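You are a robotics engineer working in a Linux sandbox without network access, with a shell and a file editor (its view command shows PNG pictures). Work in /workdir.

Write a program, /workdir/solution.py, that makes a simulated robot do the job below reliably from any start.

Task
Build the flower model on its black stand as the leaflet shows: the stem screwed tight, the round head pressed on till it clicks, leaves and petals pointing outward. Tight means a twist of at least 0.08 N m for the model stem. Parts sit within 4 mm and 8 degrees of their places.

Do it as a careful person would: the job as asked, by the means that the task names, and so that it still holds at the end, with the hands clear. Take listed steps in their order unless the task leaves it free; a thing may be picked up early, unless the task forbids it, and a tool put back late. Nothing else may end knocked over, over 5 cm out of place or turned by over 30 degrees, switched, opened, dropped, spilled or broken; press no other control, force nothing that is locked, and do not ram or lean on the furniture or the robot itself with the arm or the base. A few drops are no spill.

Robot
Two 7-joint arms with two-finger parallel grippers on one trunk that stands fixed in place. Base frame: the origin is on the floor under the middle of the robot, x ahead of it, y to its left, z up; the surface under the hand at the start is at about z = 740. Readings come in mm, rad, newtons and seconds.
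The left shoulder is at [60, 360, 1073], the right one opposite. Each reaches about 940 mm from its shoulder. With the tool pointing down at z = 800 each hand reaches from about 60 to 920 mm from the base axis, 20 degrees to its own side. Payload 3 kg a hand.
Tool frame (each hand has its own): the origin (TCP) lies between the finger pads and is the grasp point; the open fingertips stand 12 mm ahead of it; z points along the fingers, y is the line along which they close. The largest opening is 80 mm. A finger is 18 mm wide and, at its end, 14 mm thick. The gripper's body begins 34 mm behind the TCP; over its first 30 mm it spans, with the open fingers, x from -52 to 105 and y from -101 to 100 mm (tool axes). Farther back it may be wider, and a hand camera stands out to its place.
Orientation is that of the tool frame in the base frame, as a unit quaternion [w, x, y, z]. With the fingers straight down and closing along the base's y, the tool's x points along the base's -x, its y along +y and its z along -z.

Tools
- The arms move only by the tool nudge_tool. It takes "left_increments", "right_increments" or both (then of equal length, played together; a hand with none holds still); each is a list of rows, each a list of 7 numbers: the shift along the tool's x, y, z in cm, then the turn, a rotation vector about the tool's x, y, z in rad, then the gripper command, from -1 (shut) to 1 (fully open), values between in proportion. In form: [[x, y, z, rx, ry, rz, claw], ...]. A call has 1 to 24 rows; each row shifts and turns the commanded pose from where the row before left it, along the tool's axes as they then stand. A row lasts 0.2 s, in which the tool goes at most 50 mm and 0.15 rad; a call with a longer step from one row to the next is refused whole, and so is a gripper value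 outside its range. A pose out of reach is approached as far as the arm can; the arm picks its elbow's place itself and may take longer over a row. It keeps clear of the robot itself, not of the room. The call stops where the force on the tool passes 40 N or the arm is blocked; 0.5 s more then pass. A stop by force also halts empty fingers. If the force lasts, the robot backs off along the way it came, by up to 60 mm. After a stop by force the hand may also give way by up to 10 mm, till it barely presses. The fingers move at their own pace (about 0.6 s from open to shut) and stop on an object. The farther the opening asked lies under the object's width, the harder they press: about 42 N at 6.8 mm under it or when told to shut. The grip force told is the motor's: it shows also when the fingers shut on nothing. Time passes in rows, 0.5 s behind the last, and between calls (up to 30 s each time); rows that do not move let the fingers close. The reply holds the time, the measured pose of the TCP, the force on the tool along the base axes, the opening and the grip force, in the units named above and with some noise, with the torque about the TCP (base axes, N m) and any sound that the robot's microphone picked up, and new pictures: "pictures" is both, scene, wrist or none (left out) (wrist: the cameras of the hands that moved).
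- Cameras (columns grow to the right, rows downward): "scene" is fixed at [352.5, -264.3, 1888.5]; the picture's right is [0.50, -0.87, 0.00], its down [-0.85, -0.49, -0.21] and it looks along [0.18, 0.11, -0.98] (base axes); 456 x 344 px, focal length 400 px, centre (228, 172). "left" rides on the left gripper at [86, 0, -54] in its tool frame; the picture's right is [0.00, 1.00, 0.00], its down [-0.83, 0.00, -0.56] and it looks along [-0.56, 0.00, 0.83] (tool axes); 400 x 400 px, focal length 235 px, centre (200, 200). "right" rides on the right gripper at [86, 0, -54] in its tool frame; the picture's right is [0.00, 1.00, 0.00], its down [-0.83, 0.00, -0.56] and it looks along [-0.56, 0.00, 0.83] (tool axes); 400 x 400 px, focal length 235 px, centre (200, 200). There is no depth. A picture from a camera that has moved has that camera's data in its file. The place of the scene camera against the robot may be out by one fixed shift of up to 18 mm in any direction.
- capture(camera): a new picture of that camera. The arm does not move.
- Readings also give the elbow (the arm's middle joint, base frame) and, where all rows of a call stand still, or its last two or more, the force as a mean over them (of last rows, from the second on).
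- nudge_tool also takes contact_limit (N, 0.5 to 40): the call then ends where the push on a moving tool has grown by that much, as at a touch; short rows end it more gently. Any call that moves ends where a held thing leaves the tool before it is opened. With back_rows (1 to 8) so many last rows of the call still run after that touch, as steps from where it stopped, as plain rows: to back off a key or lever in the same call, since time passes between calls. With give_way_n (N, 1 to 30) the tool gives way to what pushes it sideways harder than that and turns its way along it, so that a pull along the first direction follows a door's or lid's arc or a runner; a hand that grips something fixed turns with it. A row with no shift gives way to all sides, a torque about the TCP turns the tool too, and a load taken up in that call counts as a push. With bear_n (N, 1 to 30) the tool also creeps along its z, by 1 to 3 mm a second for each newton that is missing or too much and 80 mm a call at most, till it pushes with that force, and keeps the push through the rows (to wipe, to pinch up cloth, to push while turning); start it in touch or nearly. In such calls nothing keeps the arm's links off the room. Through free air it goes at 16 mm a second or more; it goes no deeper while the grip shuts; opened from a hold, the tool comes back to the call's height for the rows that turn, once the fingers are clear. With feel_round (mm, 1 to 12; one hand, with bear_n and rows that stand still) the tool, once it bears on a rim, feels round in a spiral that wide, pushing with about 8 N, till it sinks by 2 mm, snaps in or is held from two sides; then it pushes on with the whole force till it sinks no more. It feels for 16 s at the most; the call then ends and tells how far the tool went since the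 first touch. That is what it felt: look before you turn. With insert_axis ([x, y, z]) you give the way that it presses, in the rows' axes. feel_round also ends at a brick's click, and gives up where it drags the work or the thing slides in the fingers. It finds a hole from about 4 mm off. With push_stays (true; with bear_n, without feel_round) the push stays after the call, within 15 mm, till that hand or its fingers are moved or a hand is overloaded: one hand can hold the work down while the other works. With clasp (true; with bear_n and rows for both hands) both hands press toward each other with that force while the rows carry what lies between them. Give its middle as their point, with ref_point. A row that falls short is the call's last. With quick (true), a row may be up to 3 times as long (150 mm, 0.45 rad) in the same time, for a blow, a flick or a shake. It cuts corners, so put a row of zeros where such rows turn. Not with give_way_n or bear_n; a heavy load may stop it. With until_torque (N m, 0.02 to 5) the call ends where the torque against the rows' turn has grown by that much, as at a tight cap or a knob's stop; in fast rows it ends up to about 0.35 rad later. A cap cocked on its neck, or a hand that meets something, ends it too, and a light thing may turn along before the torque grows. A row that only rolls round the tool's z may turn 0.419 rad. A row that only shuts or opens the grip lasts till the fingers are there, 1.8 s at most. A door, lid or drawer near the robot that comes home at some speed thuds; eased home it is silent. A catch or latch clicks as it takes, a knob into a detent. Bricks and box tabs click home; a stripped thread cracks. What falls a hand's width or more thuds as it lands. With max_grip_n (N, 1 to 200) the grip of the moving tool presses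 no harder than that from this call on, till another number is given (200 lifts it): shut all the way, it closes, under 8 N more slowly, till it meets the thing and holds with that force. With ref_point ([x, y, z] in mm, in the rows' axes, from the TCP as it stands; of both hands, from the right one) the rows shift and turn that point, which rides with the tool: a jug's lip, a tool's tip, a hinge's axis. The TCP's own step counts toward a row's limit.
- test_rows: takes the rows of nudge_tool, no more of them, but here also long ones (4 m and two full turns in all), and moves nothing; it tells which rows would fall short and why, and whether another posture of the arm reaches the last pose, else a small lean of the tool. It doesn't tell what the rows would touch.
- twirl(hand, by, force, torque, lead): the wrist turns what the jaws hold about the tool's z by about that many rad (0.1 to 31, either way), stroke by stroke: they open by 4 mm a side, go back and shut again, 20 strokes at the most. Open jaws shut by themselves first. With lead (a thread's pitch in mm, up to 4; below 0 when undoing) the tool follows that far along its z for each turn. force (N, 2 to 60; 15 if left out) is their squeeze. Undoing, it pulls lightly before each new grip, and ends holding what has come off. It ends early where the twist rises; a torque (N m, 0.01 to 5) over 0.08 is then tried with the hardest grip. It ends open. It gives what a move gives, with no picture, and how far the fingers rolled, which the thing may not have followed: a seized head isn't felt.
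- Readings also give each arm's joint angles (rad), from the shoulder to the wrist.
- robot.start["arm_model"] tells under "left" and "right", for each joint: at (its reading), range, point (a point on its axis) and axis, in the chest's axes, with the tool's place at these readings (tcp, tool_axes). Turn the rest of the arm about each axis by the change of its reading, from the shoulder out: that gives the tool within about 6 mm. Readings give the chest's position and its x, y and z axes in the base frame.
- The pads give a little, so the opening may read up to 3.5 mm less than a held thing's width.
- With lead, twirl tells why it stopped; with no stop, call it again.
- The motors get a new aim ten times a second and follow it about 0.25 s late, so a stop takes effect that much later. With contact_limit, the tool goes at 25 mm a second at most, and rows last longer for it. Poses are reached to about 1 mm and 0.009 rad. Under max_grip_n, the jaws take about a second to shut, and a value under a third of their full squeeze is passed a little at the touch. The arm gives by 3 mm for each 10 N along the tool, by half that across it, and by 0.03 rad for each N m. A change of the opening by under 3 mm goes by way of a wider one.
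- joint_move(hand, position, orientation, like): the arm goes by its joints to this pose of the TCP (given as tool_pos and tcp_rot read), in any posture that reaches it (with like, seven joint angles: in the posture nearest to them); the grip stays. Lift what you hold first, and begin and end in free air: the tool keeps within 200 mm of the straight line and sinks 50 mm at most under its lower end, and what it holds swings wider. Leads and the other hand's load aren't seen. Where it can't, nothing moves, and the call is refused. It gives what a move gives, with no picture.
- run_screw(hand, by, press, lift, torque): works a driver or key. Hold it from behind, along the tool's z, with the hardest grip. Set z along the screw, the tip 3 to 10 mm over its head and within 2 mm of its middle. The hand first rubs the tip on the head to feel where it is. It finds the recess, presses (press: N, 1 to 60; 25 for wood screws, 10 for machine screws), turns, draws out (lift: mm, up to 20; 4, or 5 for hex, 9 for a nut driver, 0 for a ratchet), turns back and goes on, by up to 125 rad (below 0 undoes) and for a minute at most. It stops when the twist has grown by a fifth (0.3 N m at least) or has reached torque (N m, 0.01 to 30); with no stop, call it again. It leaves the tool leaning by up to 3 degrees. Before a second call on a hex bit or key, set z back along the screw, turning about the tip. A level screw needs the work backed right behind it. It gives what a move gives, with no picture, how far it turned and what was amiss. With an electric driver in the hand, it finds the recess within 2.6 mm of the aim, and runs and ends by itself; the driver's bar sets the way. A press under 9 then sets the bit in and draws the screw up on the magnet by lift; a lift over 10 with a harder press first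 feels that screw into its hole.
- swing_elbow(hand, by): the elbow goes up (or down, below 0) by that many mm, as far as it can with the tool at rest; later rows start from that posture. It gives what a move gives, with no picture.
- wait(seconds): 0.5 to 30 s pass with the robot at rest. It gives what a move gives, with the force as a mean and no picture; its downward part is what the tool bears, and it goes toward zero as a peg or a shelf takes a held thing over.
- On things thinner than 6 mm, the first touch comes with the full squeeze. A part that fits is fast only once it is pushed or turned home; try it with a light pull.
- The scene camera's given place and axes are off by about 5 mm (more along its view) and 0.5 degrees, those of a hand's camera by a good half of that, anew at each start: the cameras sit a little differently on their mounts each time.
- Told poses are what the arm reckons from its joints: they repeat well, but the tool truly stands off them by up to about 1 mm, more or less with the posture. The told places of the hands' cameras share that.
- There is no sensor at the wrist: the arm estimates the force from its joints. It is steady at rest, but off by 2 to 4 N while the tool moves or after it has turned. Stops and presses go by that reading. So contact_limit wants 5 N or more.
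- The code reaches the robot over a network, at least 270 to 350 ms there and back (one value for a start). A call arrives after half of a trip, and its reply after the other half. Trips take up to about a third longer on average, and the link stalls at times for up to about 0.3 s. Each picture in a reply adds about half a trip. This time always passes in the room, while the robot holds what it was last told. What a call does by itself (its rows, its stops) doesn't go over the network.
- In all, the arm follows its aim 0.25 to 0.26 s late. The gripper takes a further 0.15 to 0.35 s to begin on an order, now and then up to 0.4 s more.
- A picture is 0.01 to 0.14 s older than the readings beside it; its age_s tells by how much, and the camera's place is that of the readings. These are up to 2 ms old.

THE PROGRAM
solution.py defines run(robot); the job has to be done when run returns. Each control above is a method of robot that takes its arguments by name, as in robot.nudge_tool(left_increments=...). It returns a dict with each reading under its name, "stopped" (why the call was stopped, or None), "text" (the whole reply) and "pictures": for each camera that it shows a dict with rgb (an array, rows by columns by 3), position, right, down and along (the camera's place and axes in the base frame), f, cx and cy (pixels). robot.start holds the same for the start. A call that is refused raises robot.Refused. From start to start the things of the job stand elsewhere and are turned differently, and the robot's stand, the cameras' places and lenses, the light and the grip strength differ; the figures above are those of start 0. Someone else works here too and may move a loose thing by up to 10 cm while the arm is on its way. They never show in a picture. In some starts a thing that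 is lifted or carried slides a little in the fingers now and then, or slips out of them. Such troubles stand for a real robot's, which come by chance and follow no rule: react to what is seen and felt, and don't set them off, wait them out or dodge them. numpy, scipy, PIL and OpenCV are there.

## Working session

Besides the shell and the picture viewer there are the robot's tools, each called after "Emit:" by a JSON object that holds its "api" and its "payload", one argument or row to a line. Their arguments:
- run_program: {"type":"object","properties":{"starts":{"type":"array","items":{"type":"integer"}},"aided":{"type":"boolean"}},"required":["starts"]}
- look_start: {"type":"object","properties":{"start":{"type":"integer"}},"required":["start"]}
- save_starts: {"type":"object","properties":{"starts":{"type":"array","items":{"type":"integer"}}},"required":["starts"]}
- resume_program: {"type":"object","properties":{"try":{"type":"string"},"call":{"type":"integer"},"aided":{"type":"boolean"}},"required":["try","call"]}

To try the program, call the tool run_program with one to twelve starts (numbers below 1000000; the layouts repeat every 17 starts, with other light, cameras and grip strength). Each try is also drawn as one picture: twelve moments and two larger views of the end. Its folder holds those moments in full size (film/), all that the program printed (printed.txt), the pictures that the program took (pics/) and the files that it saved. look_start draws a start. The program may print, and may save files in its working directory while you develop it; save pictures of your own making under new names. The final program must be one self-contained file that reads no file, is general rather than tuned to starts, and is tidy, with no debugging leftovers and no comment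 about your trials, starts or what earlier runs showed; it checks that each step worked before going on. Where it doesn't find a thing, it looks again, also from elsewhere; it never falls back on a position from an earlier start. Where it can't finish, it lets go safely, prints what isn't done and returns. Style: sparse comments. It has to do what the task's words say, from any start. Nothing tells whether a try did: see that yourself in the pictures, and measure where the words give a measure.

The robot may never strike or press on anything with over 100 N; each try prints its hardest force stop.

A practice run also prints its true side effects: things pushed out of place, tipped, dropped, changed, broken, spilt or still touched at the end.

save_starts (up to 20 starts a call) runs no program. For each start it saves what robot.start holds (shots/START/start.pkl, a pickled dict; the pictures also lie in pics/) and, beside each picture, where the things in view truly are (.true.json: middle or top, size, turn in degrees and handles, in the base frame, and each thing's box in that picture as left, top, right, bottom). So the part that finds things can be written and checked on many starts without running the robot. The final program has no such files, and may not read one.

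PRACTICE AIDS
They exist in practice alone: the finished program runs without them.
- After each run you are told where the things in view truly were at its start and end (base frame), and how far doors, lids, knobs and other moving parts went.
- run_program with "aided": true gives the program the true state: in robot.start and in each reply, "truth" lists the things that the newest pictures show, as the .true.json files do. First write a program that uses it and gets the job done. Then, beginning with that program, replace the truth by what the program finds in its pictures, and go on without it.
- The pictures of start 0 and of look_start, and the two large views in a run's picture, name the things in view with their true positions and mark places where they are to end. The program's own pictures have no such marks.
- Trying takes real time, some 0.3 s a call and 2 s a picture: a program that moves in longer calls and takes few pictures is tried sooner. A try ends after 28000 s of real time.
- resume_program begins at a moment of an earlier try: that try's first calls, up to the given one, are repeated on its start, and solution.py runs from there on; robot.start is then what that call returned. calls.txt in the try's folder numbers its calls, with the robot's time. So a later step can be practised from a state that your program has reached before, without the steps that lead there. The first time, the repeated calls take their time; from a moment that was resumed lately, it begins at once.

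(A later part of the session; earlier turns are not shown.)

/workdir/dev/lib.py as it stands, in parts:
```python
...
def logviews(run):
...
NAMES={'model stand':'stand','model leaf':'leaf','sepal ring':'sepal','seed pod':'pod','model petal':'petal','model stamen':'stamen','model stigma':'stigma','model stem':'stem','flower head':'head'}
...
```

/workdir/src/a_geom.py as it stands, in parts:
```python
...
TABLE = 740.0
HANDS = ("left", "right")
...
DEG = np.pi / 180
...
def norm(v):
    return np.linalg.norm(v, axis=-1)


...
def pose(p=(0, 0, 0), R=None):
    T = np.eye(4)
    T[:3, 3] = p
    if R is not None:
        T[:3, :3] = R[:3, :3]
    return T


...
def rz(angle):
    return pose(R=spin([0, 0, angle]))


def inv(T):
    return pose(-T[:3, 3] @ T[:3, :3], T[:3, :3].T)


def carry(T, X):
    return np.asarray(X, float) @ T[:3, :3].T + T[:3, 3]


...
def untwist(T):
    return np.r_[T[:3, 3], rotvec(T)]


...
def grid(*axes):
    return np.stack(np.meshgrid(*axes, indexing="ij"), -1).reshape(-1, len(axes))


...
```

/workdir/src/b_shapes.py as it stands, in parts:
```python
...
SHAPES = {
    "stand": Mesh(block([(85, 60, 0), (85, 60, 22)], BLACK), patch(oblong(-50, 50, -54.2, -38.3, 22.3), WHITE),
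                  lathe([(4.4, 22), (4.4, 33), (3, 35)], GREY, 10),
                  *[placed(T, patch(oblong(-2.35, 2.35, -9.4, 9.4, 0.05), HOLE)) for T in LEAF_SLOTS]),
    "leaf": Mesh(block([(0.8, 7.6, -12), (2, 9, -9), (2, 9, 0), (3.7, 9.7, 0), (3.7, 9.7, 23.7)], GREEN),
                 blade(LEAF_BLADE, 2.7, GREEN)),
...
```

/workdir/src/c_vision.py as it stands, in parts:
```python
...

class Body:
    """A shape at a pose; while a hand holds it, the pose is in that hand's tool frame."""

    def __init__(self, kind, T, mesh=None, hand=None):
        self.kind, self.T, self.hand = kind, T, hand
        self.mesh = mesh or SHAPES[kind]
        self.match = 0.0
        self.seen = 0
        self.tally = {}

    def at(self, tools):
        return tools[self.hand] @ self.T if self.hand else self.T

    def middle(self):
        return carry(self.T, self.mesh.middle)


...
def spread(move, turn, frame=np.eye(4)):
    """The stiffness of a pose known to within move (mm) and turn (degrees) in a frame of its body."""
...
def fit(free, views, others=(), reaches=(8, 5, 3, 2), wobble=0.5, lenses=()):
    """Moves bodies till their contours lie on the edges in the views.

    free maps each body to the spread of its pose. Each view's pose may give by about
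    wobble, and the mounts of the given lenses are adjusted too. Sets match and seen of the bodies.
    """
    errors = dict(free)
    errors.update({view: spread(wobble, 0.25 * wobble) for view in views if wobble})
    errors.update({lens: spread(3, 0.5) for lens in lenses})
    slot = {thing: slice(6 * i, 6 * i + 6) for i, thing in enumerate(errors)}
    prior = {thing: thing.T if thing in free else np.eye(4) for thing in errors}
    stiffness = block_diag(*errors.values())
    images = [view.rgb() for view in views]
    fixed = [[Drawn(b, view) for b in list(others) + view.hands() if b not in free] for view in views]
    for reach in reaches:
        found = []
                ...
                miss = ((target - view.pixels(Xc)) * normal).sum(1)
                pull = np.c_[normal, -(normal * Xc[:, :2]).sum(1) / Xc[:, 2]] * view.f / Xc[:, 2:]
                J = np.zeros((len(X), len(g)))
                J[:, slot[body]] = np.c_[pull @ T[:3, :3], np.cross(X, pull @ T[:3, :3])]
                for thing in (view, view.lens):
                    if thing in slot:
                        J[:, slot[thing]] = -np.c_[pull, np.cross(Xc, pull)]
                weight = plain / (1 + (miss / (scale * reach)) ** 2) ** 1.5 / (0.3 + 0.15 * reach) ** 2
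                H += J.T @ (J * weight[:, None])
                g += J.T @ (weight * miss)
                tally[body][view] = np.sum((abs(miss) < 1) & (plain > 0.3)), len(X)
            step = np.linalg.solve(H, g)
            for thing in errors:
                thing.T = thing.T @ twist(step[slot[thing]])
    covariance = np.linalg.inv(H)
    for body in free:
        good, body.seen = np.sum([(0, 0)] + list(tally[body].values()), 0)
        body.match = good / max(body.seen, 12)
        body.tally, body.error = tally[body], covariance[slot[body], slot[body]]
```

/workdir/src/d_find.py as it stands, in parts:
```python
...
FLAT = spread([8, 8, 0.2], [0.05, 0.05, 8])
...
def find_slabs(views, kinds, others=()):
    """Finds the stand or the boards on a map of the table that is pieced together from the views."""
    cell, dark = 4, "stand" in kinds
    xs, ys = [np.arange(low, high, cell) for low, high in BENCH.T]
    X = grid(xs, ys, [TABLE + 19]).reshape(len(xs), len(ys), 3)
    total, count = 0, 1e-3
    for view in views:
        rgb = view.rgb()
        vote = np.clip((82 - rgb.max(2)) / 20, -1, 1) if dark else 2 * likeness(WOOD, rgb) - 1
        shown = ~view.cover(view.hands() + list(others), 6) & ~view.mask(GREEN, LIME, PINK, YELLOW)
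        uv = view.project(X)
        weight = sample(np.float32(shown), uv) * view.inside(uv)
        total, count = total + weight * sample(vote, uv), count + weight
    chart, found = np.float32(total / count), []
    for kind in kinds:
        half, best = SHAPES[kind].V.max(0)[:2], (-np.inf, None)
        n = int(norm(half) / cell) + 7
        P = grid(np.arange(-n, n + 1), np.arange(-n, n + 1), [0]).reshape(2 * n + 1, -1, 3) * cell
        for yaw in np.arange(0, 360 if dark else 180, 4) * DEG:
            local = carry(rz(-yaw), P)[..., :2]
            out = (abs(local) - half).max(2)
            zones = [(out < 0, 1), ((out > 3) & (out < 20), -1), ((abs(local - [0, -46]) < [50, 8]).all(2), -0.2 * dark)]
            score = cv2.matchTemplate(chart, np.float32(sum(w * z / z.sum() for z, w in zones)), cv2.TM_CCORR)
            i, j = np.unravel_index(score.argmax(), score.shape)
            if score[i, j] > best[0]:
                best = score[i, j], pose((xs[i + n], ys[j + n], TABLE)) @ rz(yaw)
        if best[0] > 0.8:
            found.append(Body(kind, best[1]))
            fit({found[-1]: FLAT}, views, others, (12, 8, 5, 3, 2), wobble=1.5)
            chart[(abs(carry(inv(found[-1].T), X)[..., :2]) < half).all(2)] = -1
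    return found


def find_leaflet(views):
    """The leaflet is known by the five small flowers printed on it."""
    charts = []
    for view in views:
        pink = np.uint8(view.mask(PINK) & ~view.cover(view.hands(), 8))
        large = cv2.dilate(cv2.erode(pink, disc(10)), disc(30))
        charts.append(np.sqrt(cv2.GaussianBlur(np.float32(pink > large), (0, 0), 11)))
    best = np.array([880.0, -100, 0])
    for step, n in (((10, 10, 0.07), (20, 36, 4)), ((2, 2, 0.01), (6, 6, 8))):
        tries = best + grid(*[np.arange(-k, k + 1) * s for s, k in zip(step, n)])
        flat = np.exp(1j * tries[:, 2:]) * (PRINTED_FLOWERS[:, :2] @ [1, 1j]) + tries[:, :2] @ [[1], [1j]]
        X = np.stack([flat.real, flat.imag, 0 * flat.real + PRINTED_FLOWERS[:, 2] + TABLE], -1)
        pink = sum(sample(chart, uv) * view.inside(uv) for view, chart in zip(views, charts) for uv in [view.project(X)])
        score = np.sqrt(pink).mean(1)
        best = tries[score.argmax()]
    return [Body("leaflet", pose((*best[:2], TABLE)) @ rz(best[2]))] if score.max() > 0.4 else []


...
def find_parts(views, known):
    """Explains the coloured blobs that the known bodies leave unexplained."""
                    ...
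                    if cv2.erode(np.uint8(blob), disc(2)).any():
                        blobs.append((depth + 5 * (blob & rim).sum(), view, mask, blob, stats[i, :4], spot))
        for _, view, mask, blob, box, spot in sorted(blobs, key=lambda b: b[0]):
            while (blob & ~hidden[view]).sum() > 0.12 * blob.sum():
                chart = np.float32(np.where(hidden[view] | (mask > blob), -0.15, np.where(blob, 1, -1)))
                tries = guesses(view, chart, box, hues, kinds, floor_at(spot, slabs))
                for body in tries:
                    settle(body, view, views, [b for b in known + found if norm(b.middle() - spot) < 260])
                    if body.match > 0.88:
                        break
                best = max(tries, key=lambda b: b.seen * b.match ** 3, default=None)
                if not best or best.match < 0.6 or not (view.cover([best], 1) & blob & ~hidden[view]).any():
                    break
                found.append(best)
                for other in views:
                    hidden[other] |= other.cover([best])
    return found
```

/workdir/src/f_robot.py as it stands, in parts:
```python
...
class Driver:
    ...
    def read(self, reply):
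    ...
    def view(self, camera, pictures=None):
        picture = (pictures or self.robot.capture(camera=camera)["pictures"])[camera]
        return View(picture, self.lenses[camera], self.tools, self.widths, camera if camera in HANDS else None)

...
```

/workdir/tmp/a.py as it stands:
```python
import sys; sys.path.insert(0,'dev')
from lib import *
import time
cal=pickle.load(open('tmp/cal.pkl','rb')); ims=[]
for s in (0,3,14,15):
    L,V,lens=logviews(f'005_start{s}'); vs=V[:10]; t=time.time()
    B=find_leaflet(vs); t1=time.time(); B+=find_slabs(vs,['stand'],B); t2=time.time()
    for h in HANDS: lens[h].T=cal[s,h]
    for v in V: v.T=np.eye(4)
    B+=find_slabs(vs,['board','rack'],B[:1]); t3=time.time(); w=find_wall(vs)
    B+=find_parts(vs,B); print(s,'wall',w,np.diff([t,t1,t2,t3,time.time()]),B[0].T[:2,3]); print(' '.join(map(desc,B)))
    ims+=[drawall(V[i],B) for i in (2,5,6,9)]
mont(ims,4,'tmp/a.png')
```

View /workdir/tmp/a.png

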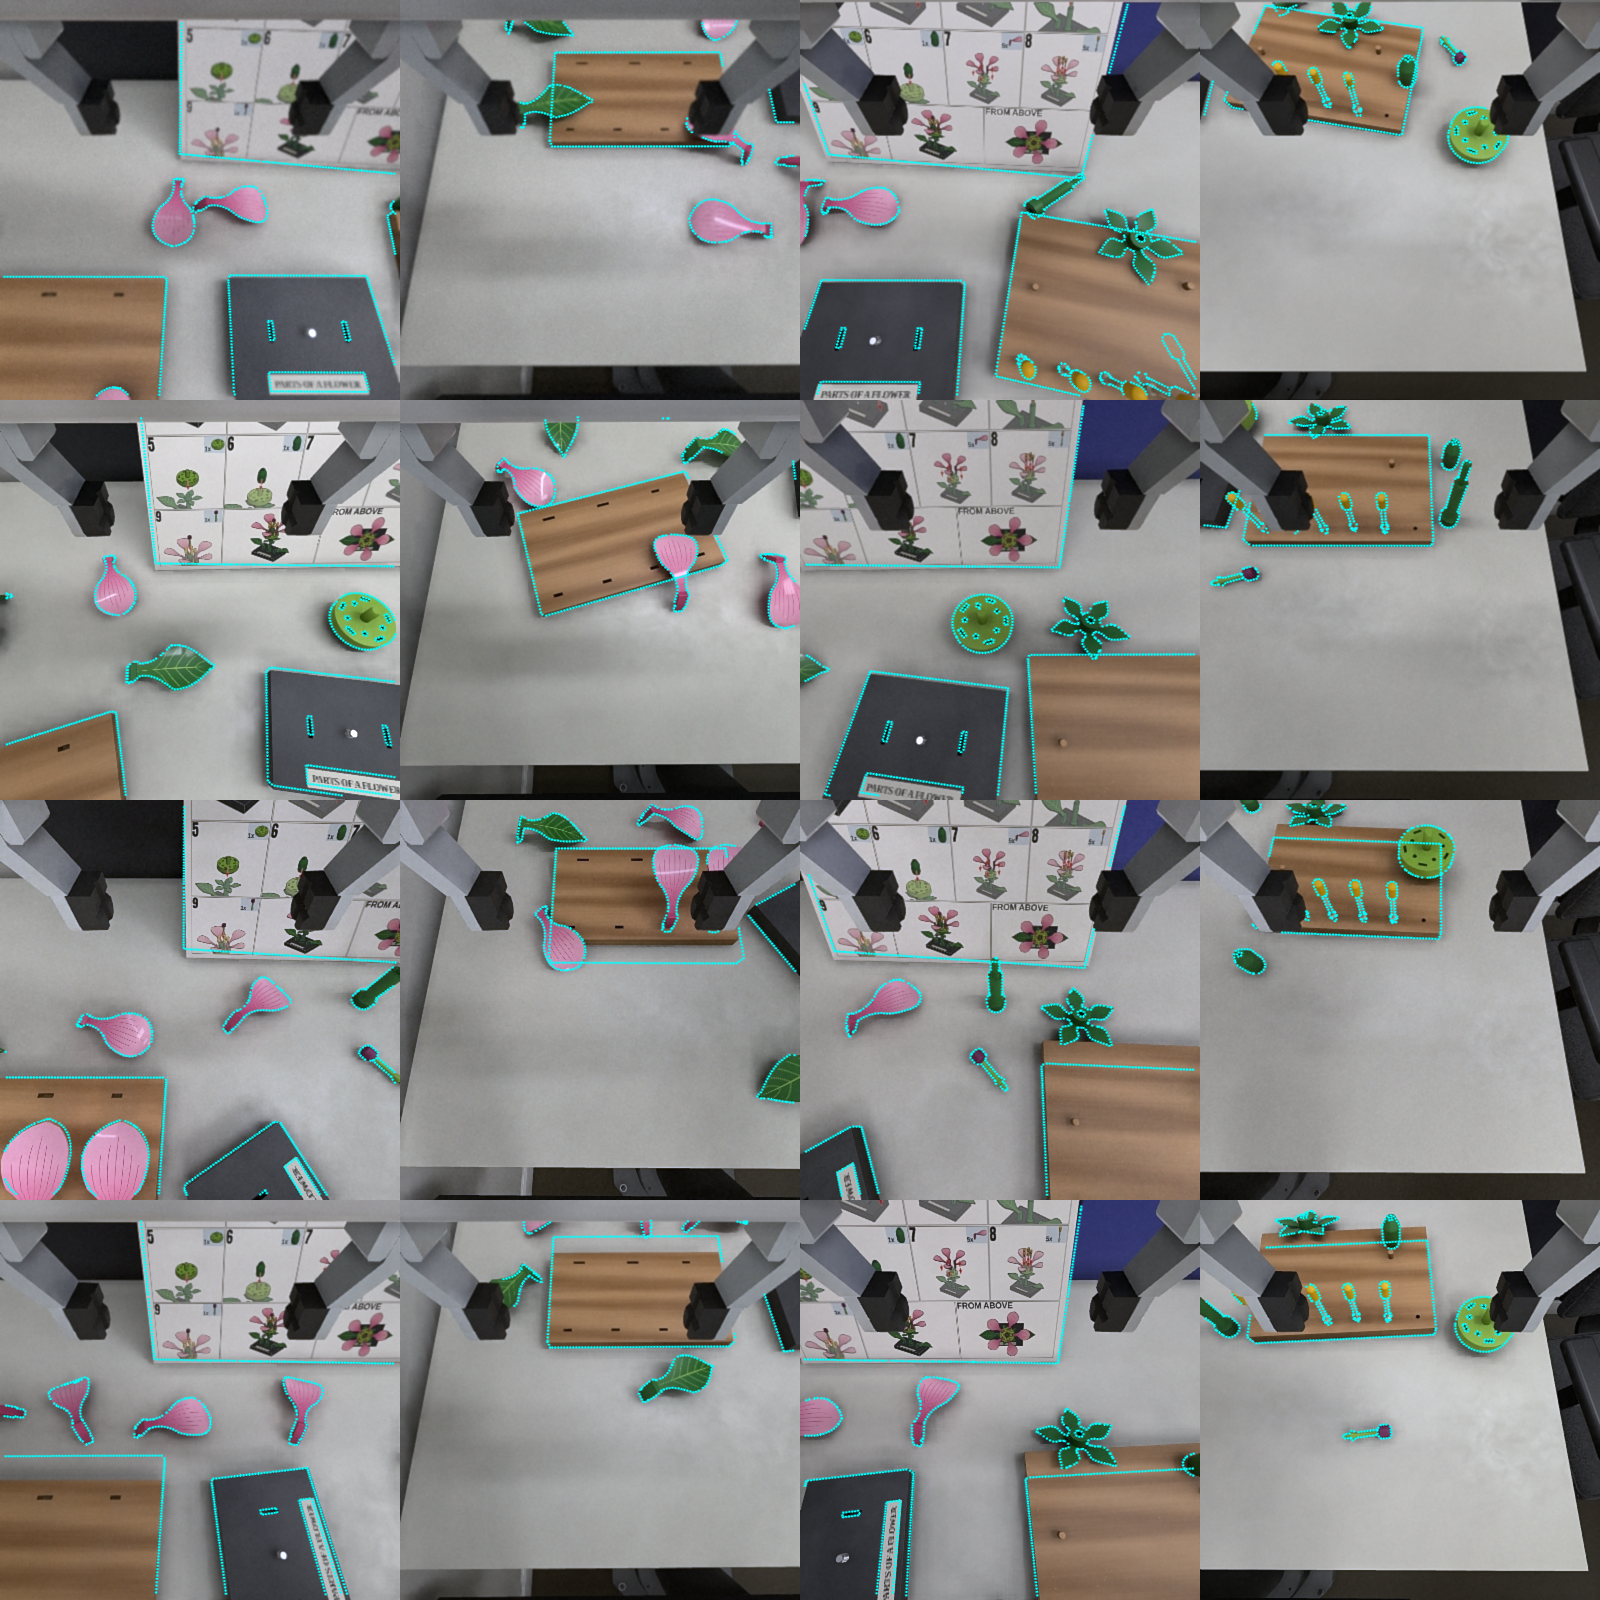

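```bash
cd /workdir && python3 - <<'E'
p='src/d_find.py'; s=open(p).read()
a=s.index('    chart, found = np.float32(total / count), []'); b=s.index('def find_leaflet')
s=s[:a]+'''    chart, found = np.float32(total / count), []
    half = np.mean([SHAPES[kind].V.max(0)[:2] for kind in kinds], 0)
    n = int(norm(half) / cell) + 7
    P = grid(np.arange(-n, n + 1), np.arange(-n, n + 1), [0]).reshape(2 * n + 1, -1, 3) * cell
    for _ in kinds:
        best = -np.inf, None
        for yaw in np.arange(0, 360 if dark else 180, 4) * DEG:
            local = carry(rz(-yaw), P)[..., :2]
            out = (abs(local) - half).max(2)
            label = (abs(local - [0, -46]) < [50, 8]).all(2)
            shape = sum(w * zone / zone.sum() for zone, w in ((out < 0, 1), (abs(out - 12) < 9, -1), (label, -0.2 * dark)))
            score = cv2.matchTemplate(chart, np.float32(shape), cv2.TM_CCORR)
            i, j = np.unravel_index(score.argmax(), score.shape)
            if score[i, j] > best[0]:
                best = score[i, j], pose((xs[i + n], ys[j + n], TABLE)) @ rz(yaw)
        if best[0] > 0.8:
            tries = [Body(kind, best[1]) for kind in kinds]
            for body in tries:
                fit({body: FLAT}, views, others, (14, 9, 5, 3, 2), wobble=1.5)
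            found.append(max(tries, key=lambda b: b.match))
            chart[(abs(carry(inv(found[-1].T), X)[..., :2]) < half + 8).all(2)] = -1
    return found


'''+s[b:]
s=s.replace('''    return [Body("leaflet", pose((*best[:2], TABLE)) @ rz(best[2]))] if score.max() > 0.4 else []
''','''    if score.max() < 0.4:
        return []
    leaflet = Body("leaflet", pose((*best[:2], TABLE)) @ rz(best[2]))
    fit({leaflet: FLAT}, views, reaches=(9, 6, 4, 3), wobble=1.5)
    return [leaflet]
''')
s=s.replace("if body.match > 0.88:",'if body.match > 0.88 and body.kind != "head":')
open(p,'w').write(s)
p='src/c_vision.py'; s=open(p).read()
s=s.replace('''                H += J.T @ (J * weight[:, None])
                g += J.T @ (weight * miss)
''','''                swell = weight / np.sqrt(weight.sum() + 1 / SWELL ** 2)
                H += J.T @ (J * weight[:, None]) - np.outer(swell @ J, swell @ J)
                g += J.T @ (weight * miss) - (swell @ J) * (swell @ miss)
''')
s=s.replace('''class Body:''','''SWELL = 0.3  # pixels by which blur may make a whole contour look too wide or too narrow


class Body:''')
s=s.replace('''    errors = dict(free)
''','''    for view in views:
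        view.T = np.eye(4)
    errors = dict(free)
''')
open(p,'w').write(s)
E
cat >> dev/lib.py <<'E'
def errs(B,truth):
    o=[]
    for t in truth:
        k=NAMES.get(t['name']); c=[b for b in B if b.kind==k]
        if c: b=min(c,key=lambda b:norm(b.middle()-t['centre'])); o.append('%s %.0f %.0f %.0f'%(k,*(b.middle()-t['centre'])))
    return ' | '.join(o)
E
sed -i "s/print(' '.join(map(desc,B)))/print(' '.join(desc(b) for b in B if b.kind in('leaflet','board','rack','head'))); print(errs(B,L[0][2]['truth']))/" tmp/a.py; python3 tmp/a.py
```

```text
0 wall 539.0 [0.57 0.9  0.68 5.56] [ 850.67 -145.9 ]
leaflet(926,-150,872 y-3 t0 m0.65/6) rack(588,210,749 y0 t0 m0.91/6) board(645,-367,749 y169 t0 m0.88/8) head(515,-588,766 y86 t1 m0.97/2)
stand 3 -1 0 | leaf -1 1 -3 | leaf -2 0 -1 | sepal 8 4 -0 | pod -0 1 -2 | petal -1 1 -4 | petal -0 1 -2 | petal -0 1 -2 | petal 1 1 -2 | petal -0 1 -2 | stamen 0 0 -0 | stamen 0 0 -1 | stamen 1 0 -1 | stamen 5 3 -5 | stamen 18 6 -18 | stigma -0 2 -2
3 wall 537.0 [0.55 0.86 0.69 6.  ] [ 848.02 -106.93]
leaflet(924,-106,872 y1 t0 m0.86/6) rack(515,242,749 y16 t0 m0.95/5) board(604,-391,749 y-0 t0 m0.98/7) head(743,-195,767 y53 t1 m0.96/5)
stand 2 -1 0 | leaf -0 -1 -3 | leaf 0 -1 -2 | sepal 0 6 -2 | pod 0 -1 -3 | petal 0 -0 -4 | petal -0 -1 -2 | petal -0 -0 -4 | petal -0 -0 -3 | petal -1 0 -3 | stamen 0 -0 -1 | stamen -0 -1 -1 | stamen 0 -1 -2 | stamen 1 -0 -2 | stamen -0 -1 -1 | stigma -1 1 -2
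14 wall 537.0 [0.56 0.84 0.69 5.65] [ 858.34 -156.87]
leaflet(934,-159,872 y-2 t0 m0.95/6) rack(590,210,749 y0 t0 m0.81/6) board(622,-409,749 y178 t0 m0.84/7) head(641,-519,784 y25 t0 m0.98/3)
stand 0 -1 1 | leaf 1 0 -3 | leaf 1 -0 -3 | sepal 3 4 -1 | pod -0 -0 -1 | petal 2 -0 -2 | petal 1 -0 -3 | petal 2 0 -3 | petal 2 0 -3 | petal 2 -0 -3 | stamen -0 -0 -1 | stamen 0 -1 -2 | stamen -1 0 -0 | stamen -1 0 -0 | stamen -0 0 -1 | stigma -0 -1 -2
15 wall 539.0 [0.55 0.87 0.67 4.58] [ 858.99 -104.21]
leaflet(935,-104,872 y1 t0 m0.85/6) rack(589,210,749 y0 t0 m1.00/6) board(617,-392,749 y3 t0 m0.89/7) head(532,-599,766 y38 t1 m0.97/2)
stand 1 1 0 | leaf 0 0 -4 | leaf -1 1 -3 | sepal 3 -4 -2 | pod 0 0 -2 | petal 0 2 -4 | petal 0 1 -2 | petal 0 0 -2 | petal 1 1 -3 | petal -1 0 -3 | stamen 0 0 -2 | stamen 1 -1 -2 | stamen -1 -1 -1 | stamen 2 0 -4 | stamen 0 -1 -2 | stigma -1 0 -4
```

```bash
cd /workdir && cat > tmp/a.py <<'E'
import sys; sys.path.insert(0,'dev')
from lib import *
import time
cal=pickle.load(open('tmp/cal.pkl','rb')); ims=[]
for s in (0,3,14,15):
    L,V,lens=logviews(f'005_start{s}'); vs=V[:10]; t=time.time()
    B=find_leaflet(vs); B+=find_slabs(vs,['stand'],B)
    fit({B[1]:FLAT},V,reaches=(8,5,3,2,2),lenses=[lens[h] for h in HANDS],wobble=.3)
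    for h in HANDS: d=untwist(lens[h].T); e=untwist(cal[s,h]); print(s,h,d[:3],d[3:]/DEG,'was',e[:3],e[3:]/DEG)
    B+=find_slabs(vs,['board','rack'],B[:1])
    P=find_parts(V,B)
    low=lambda b:carry(b.T,b.mesh.V)[:,2].min()-740
    print(' '.join('%s %.1f'%(b.kind,low(b)) for b in P))
    t=time.time(); fit({**{b:FLAT for b in B[1:]},**{b:spread(4,5) for b in P}},V,B,reaches=(3,2),lenses=[lens[h] for h in HANDS],wobble=.3)
    for h in HANDS: d=untwist(lens[h].T); print(s,h,d[:3],d[3:]/DEG,time.time()-t)
    print(' '.join('%s %.1f'%(b.kind,low(b)) for b in P))
E
python3 tmp/a.py
```

```text
0 left [ 2.15 -1.26 -6.06] [-0.1   0.07  0.02] was [ 1.63 -1.07 -5.87] [-0.06  0.14 -0.14]
0 right [-0.92  1.25  2.79] [-0.07  0.03 -0.03] was [-0.45  1.48  2.9 ] [-0.01 -0.03  0.11]
pod 17.0 sepal 17.9 leaf -3.2 stem -1.4 leaf -1.7 petal -2.6 petal -1.9 petal -3.0 petal -2.4 petal -2.1 head -1.2 stamen 6.4 stamen 6.1 stamen -7.0 stamen 6.4 stamen -6.1 stigma -1.7
0 left [ 2.12 -0.21 -6.58] [0.02 0.08 0.01] 4.338734149932861
0 right [-1.16  2.08  1.92] [-0.03  0.04 -0.07] 4.339136123657227
pod 17.6 sepal 17.6 leaf -2.2 stem -1.4 leaf -1.6 petal -1.5 petal -1.1 petal -1.9 petal -1.7 petal -1.4 head -0.4 stamen 6.8 stamen 6.7 stamen 3.9 stamen 6.6 stamen -5.1 stigma -1.1
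3 left [-0.45 -1.77 -5.82] [-0.16 -0.12  0.4 ] was [-0.85 -1.73 -5.62] [-0.14 -0.07  0.26]
3 right [ 1.15 -1.61  1.85] [-0.18  0.16  0.07] was [ 1.44 -1.38  2.12] [-0.14  0.15  0.17]
pod -0.3 leaf -1.7 sepal -1.1 leaf -2.4 stem -0.6 petal -2.7 petal -2.9 petal -2.5 petal -1.8 petal -3.2 head -1.5 stamen 5.8 stamen 5.9 stamen 5.4 stamen 5.6 stamen 5.5 stigma -1.2
3 left [-0.27 -1.19 -6.77] [-0.15 -0.1   0.41] 3.5617403984069824
3 right [ 1.08 -1.07  1.16] [-0.19  0.12  0.06] 3.5620806217193604
pod -0.2 leaf -1.3 sepal -0.9 leaf -1.4 stem -0.4 petal -1.5 petal -1.7 petal -1.4 petal -1.2 petal -1.6 head -0.9 stamen 6.5 stamen 7.4 stamen 6.4 stamen 6.5 stamen 6.7 stigma -0.8
14 left [ 1.05 -1.86  1.16] [-0.01  0.08  0.12] was [ 0.83 -1.92  1.49] [ 0.    0.13 -0.02]
14 right [-0.61 -0.81  3.94] [-0.42 -0.13 -0.12] was [-0.46 -0.81  4.37] [-0.38 -0.16 -0.09]
leaf -2.0 leaf -2.2 pod -1.0 sepal 0.1 stem 0.0 petal -2.3 petal -2.1 petal -1.6 petal 4.2 petal 4.7 head 17.1 stamen 0.5 stamen 6.1 stamen 4.6 stamen 5.2 stigma -0.9
14 left [ 0.92 -1.22  0.28] [0.03 0.12 0.1 ] 3.9132542610168457
14 right [-1.37  0.38  3.67] [-0.29 -0.03 -0.09] 3.913670539855957
leaf -1.5 leaf -1.3 pod -0.7 sepal -0.2 stem -0.1 petal -1.6 petal -2.0 petal -0.9 petal 5.4 petal 5.5 head 17.9 stamen 6.9 stamen 6.7 stamen 4.8 stamen 6.9 stigma -0.7
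15 left [-1.4   1.99 -2.51] [0.14 0.03 0.06] was [-1.51  2.06 -2.24] [0.17 0.04 0.03]
15 right [-0.94 -0.6   2.79] [-0.18  0.17 -0.1 ] was [-0.75 -0.49  2.97] [-0.17  0.15 -0.04]
leaf -2.0 pod 16.1 sepal -1.2 leaf -2.3 stem -1.7 petal -3.2 petal -2.9 petal -2.3 petal -2.8 petal -1.8 head -1.5 stamen 5.3 stamen 3.2 stamen 4.5 stamen 4.6 stamen 4.3 stigma -3.3
15 left [-1.32  2.91 -3.36] [0.21 0.03 0.09] 3.998992443084717
15 right [-1.06  0.14  1.83] [-0.15  0.15 -0.08] 3.9994359016418457
leaf -1.0 pod 17.5 sepal -0.7 leaf -1.2 stem -0.8 petal -1.9 petal -2.0 petal -1.0 petal -1.1 petal -1.0 head -0.9 stamen 6.5 stamen 5.9 stamen 6.6 stamen 6.4 stamen 6.1 stigma -0.8
```

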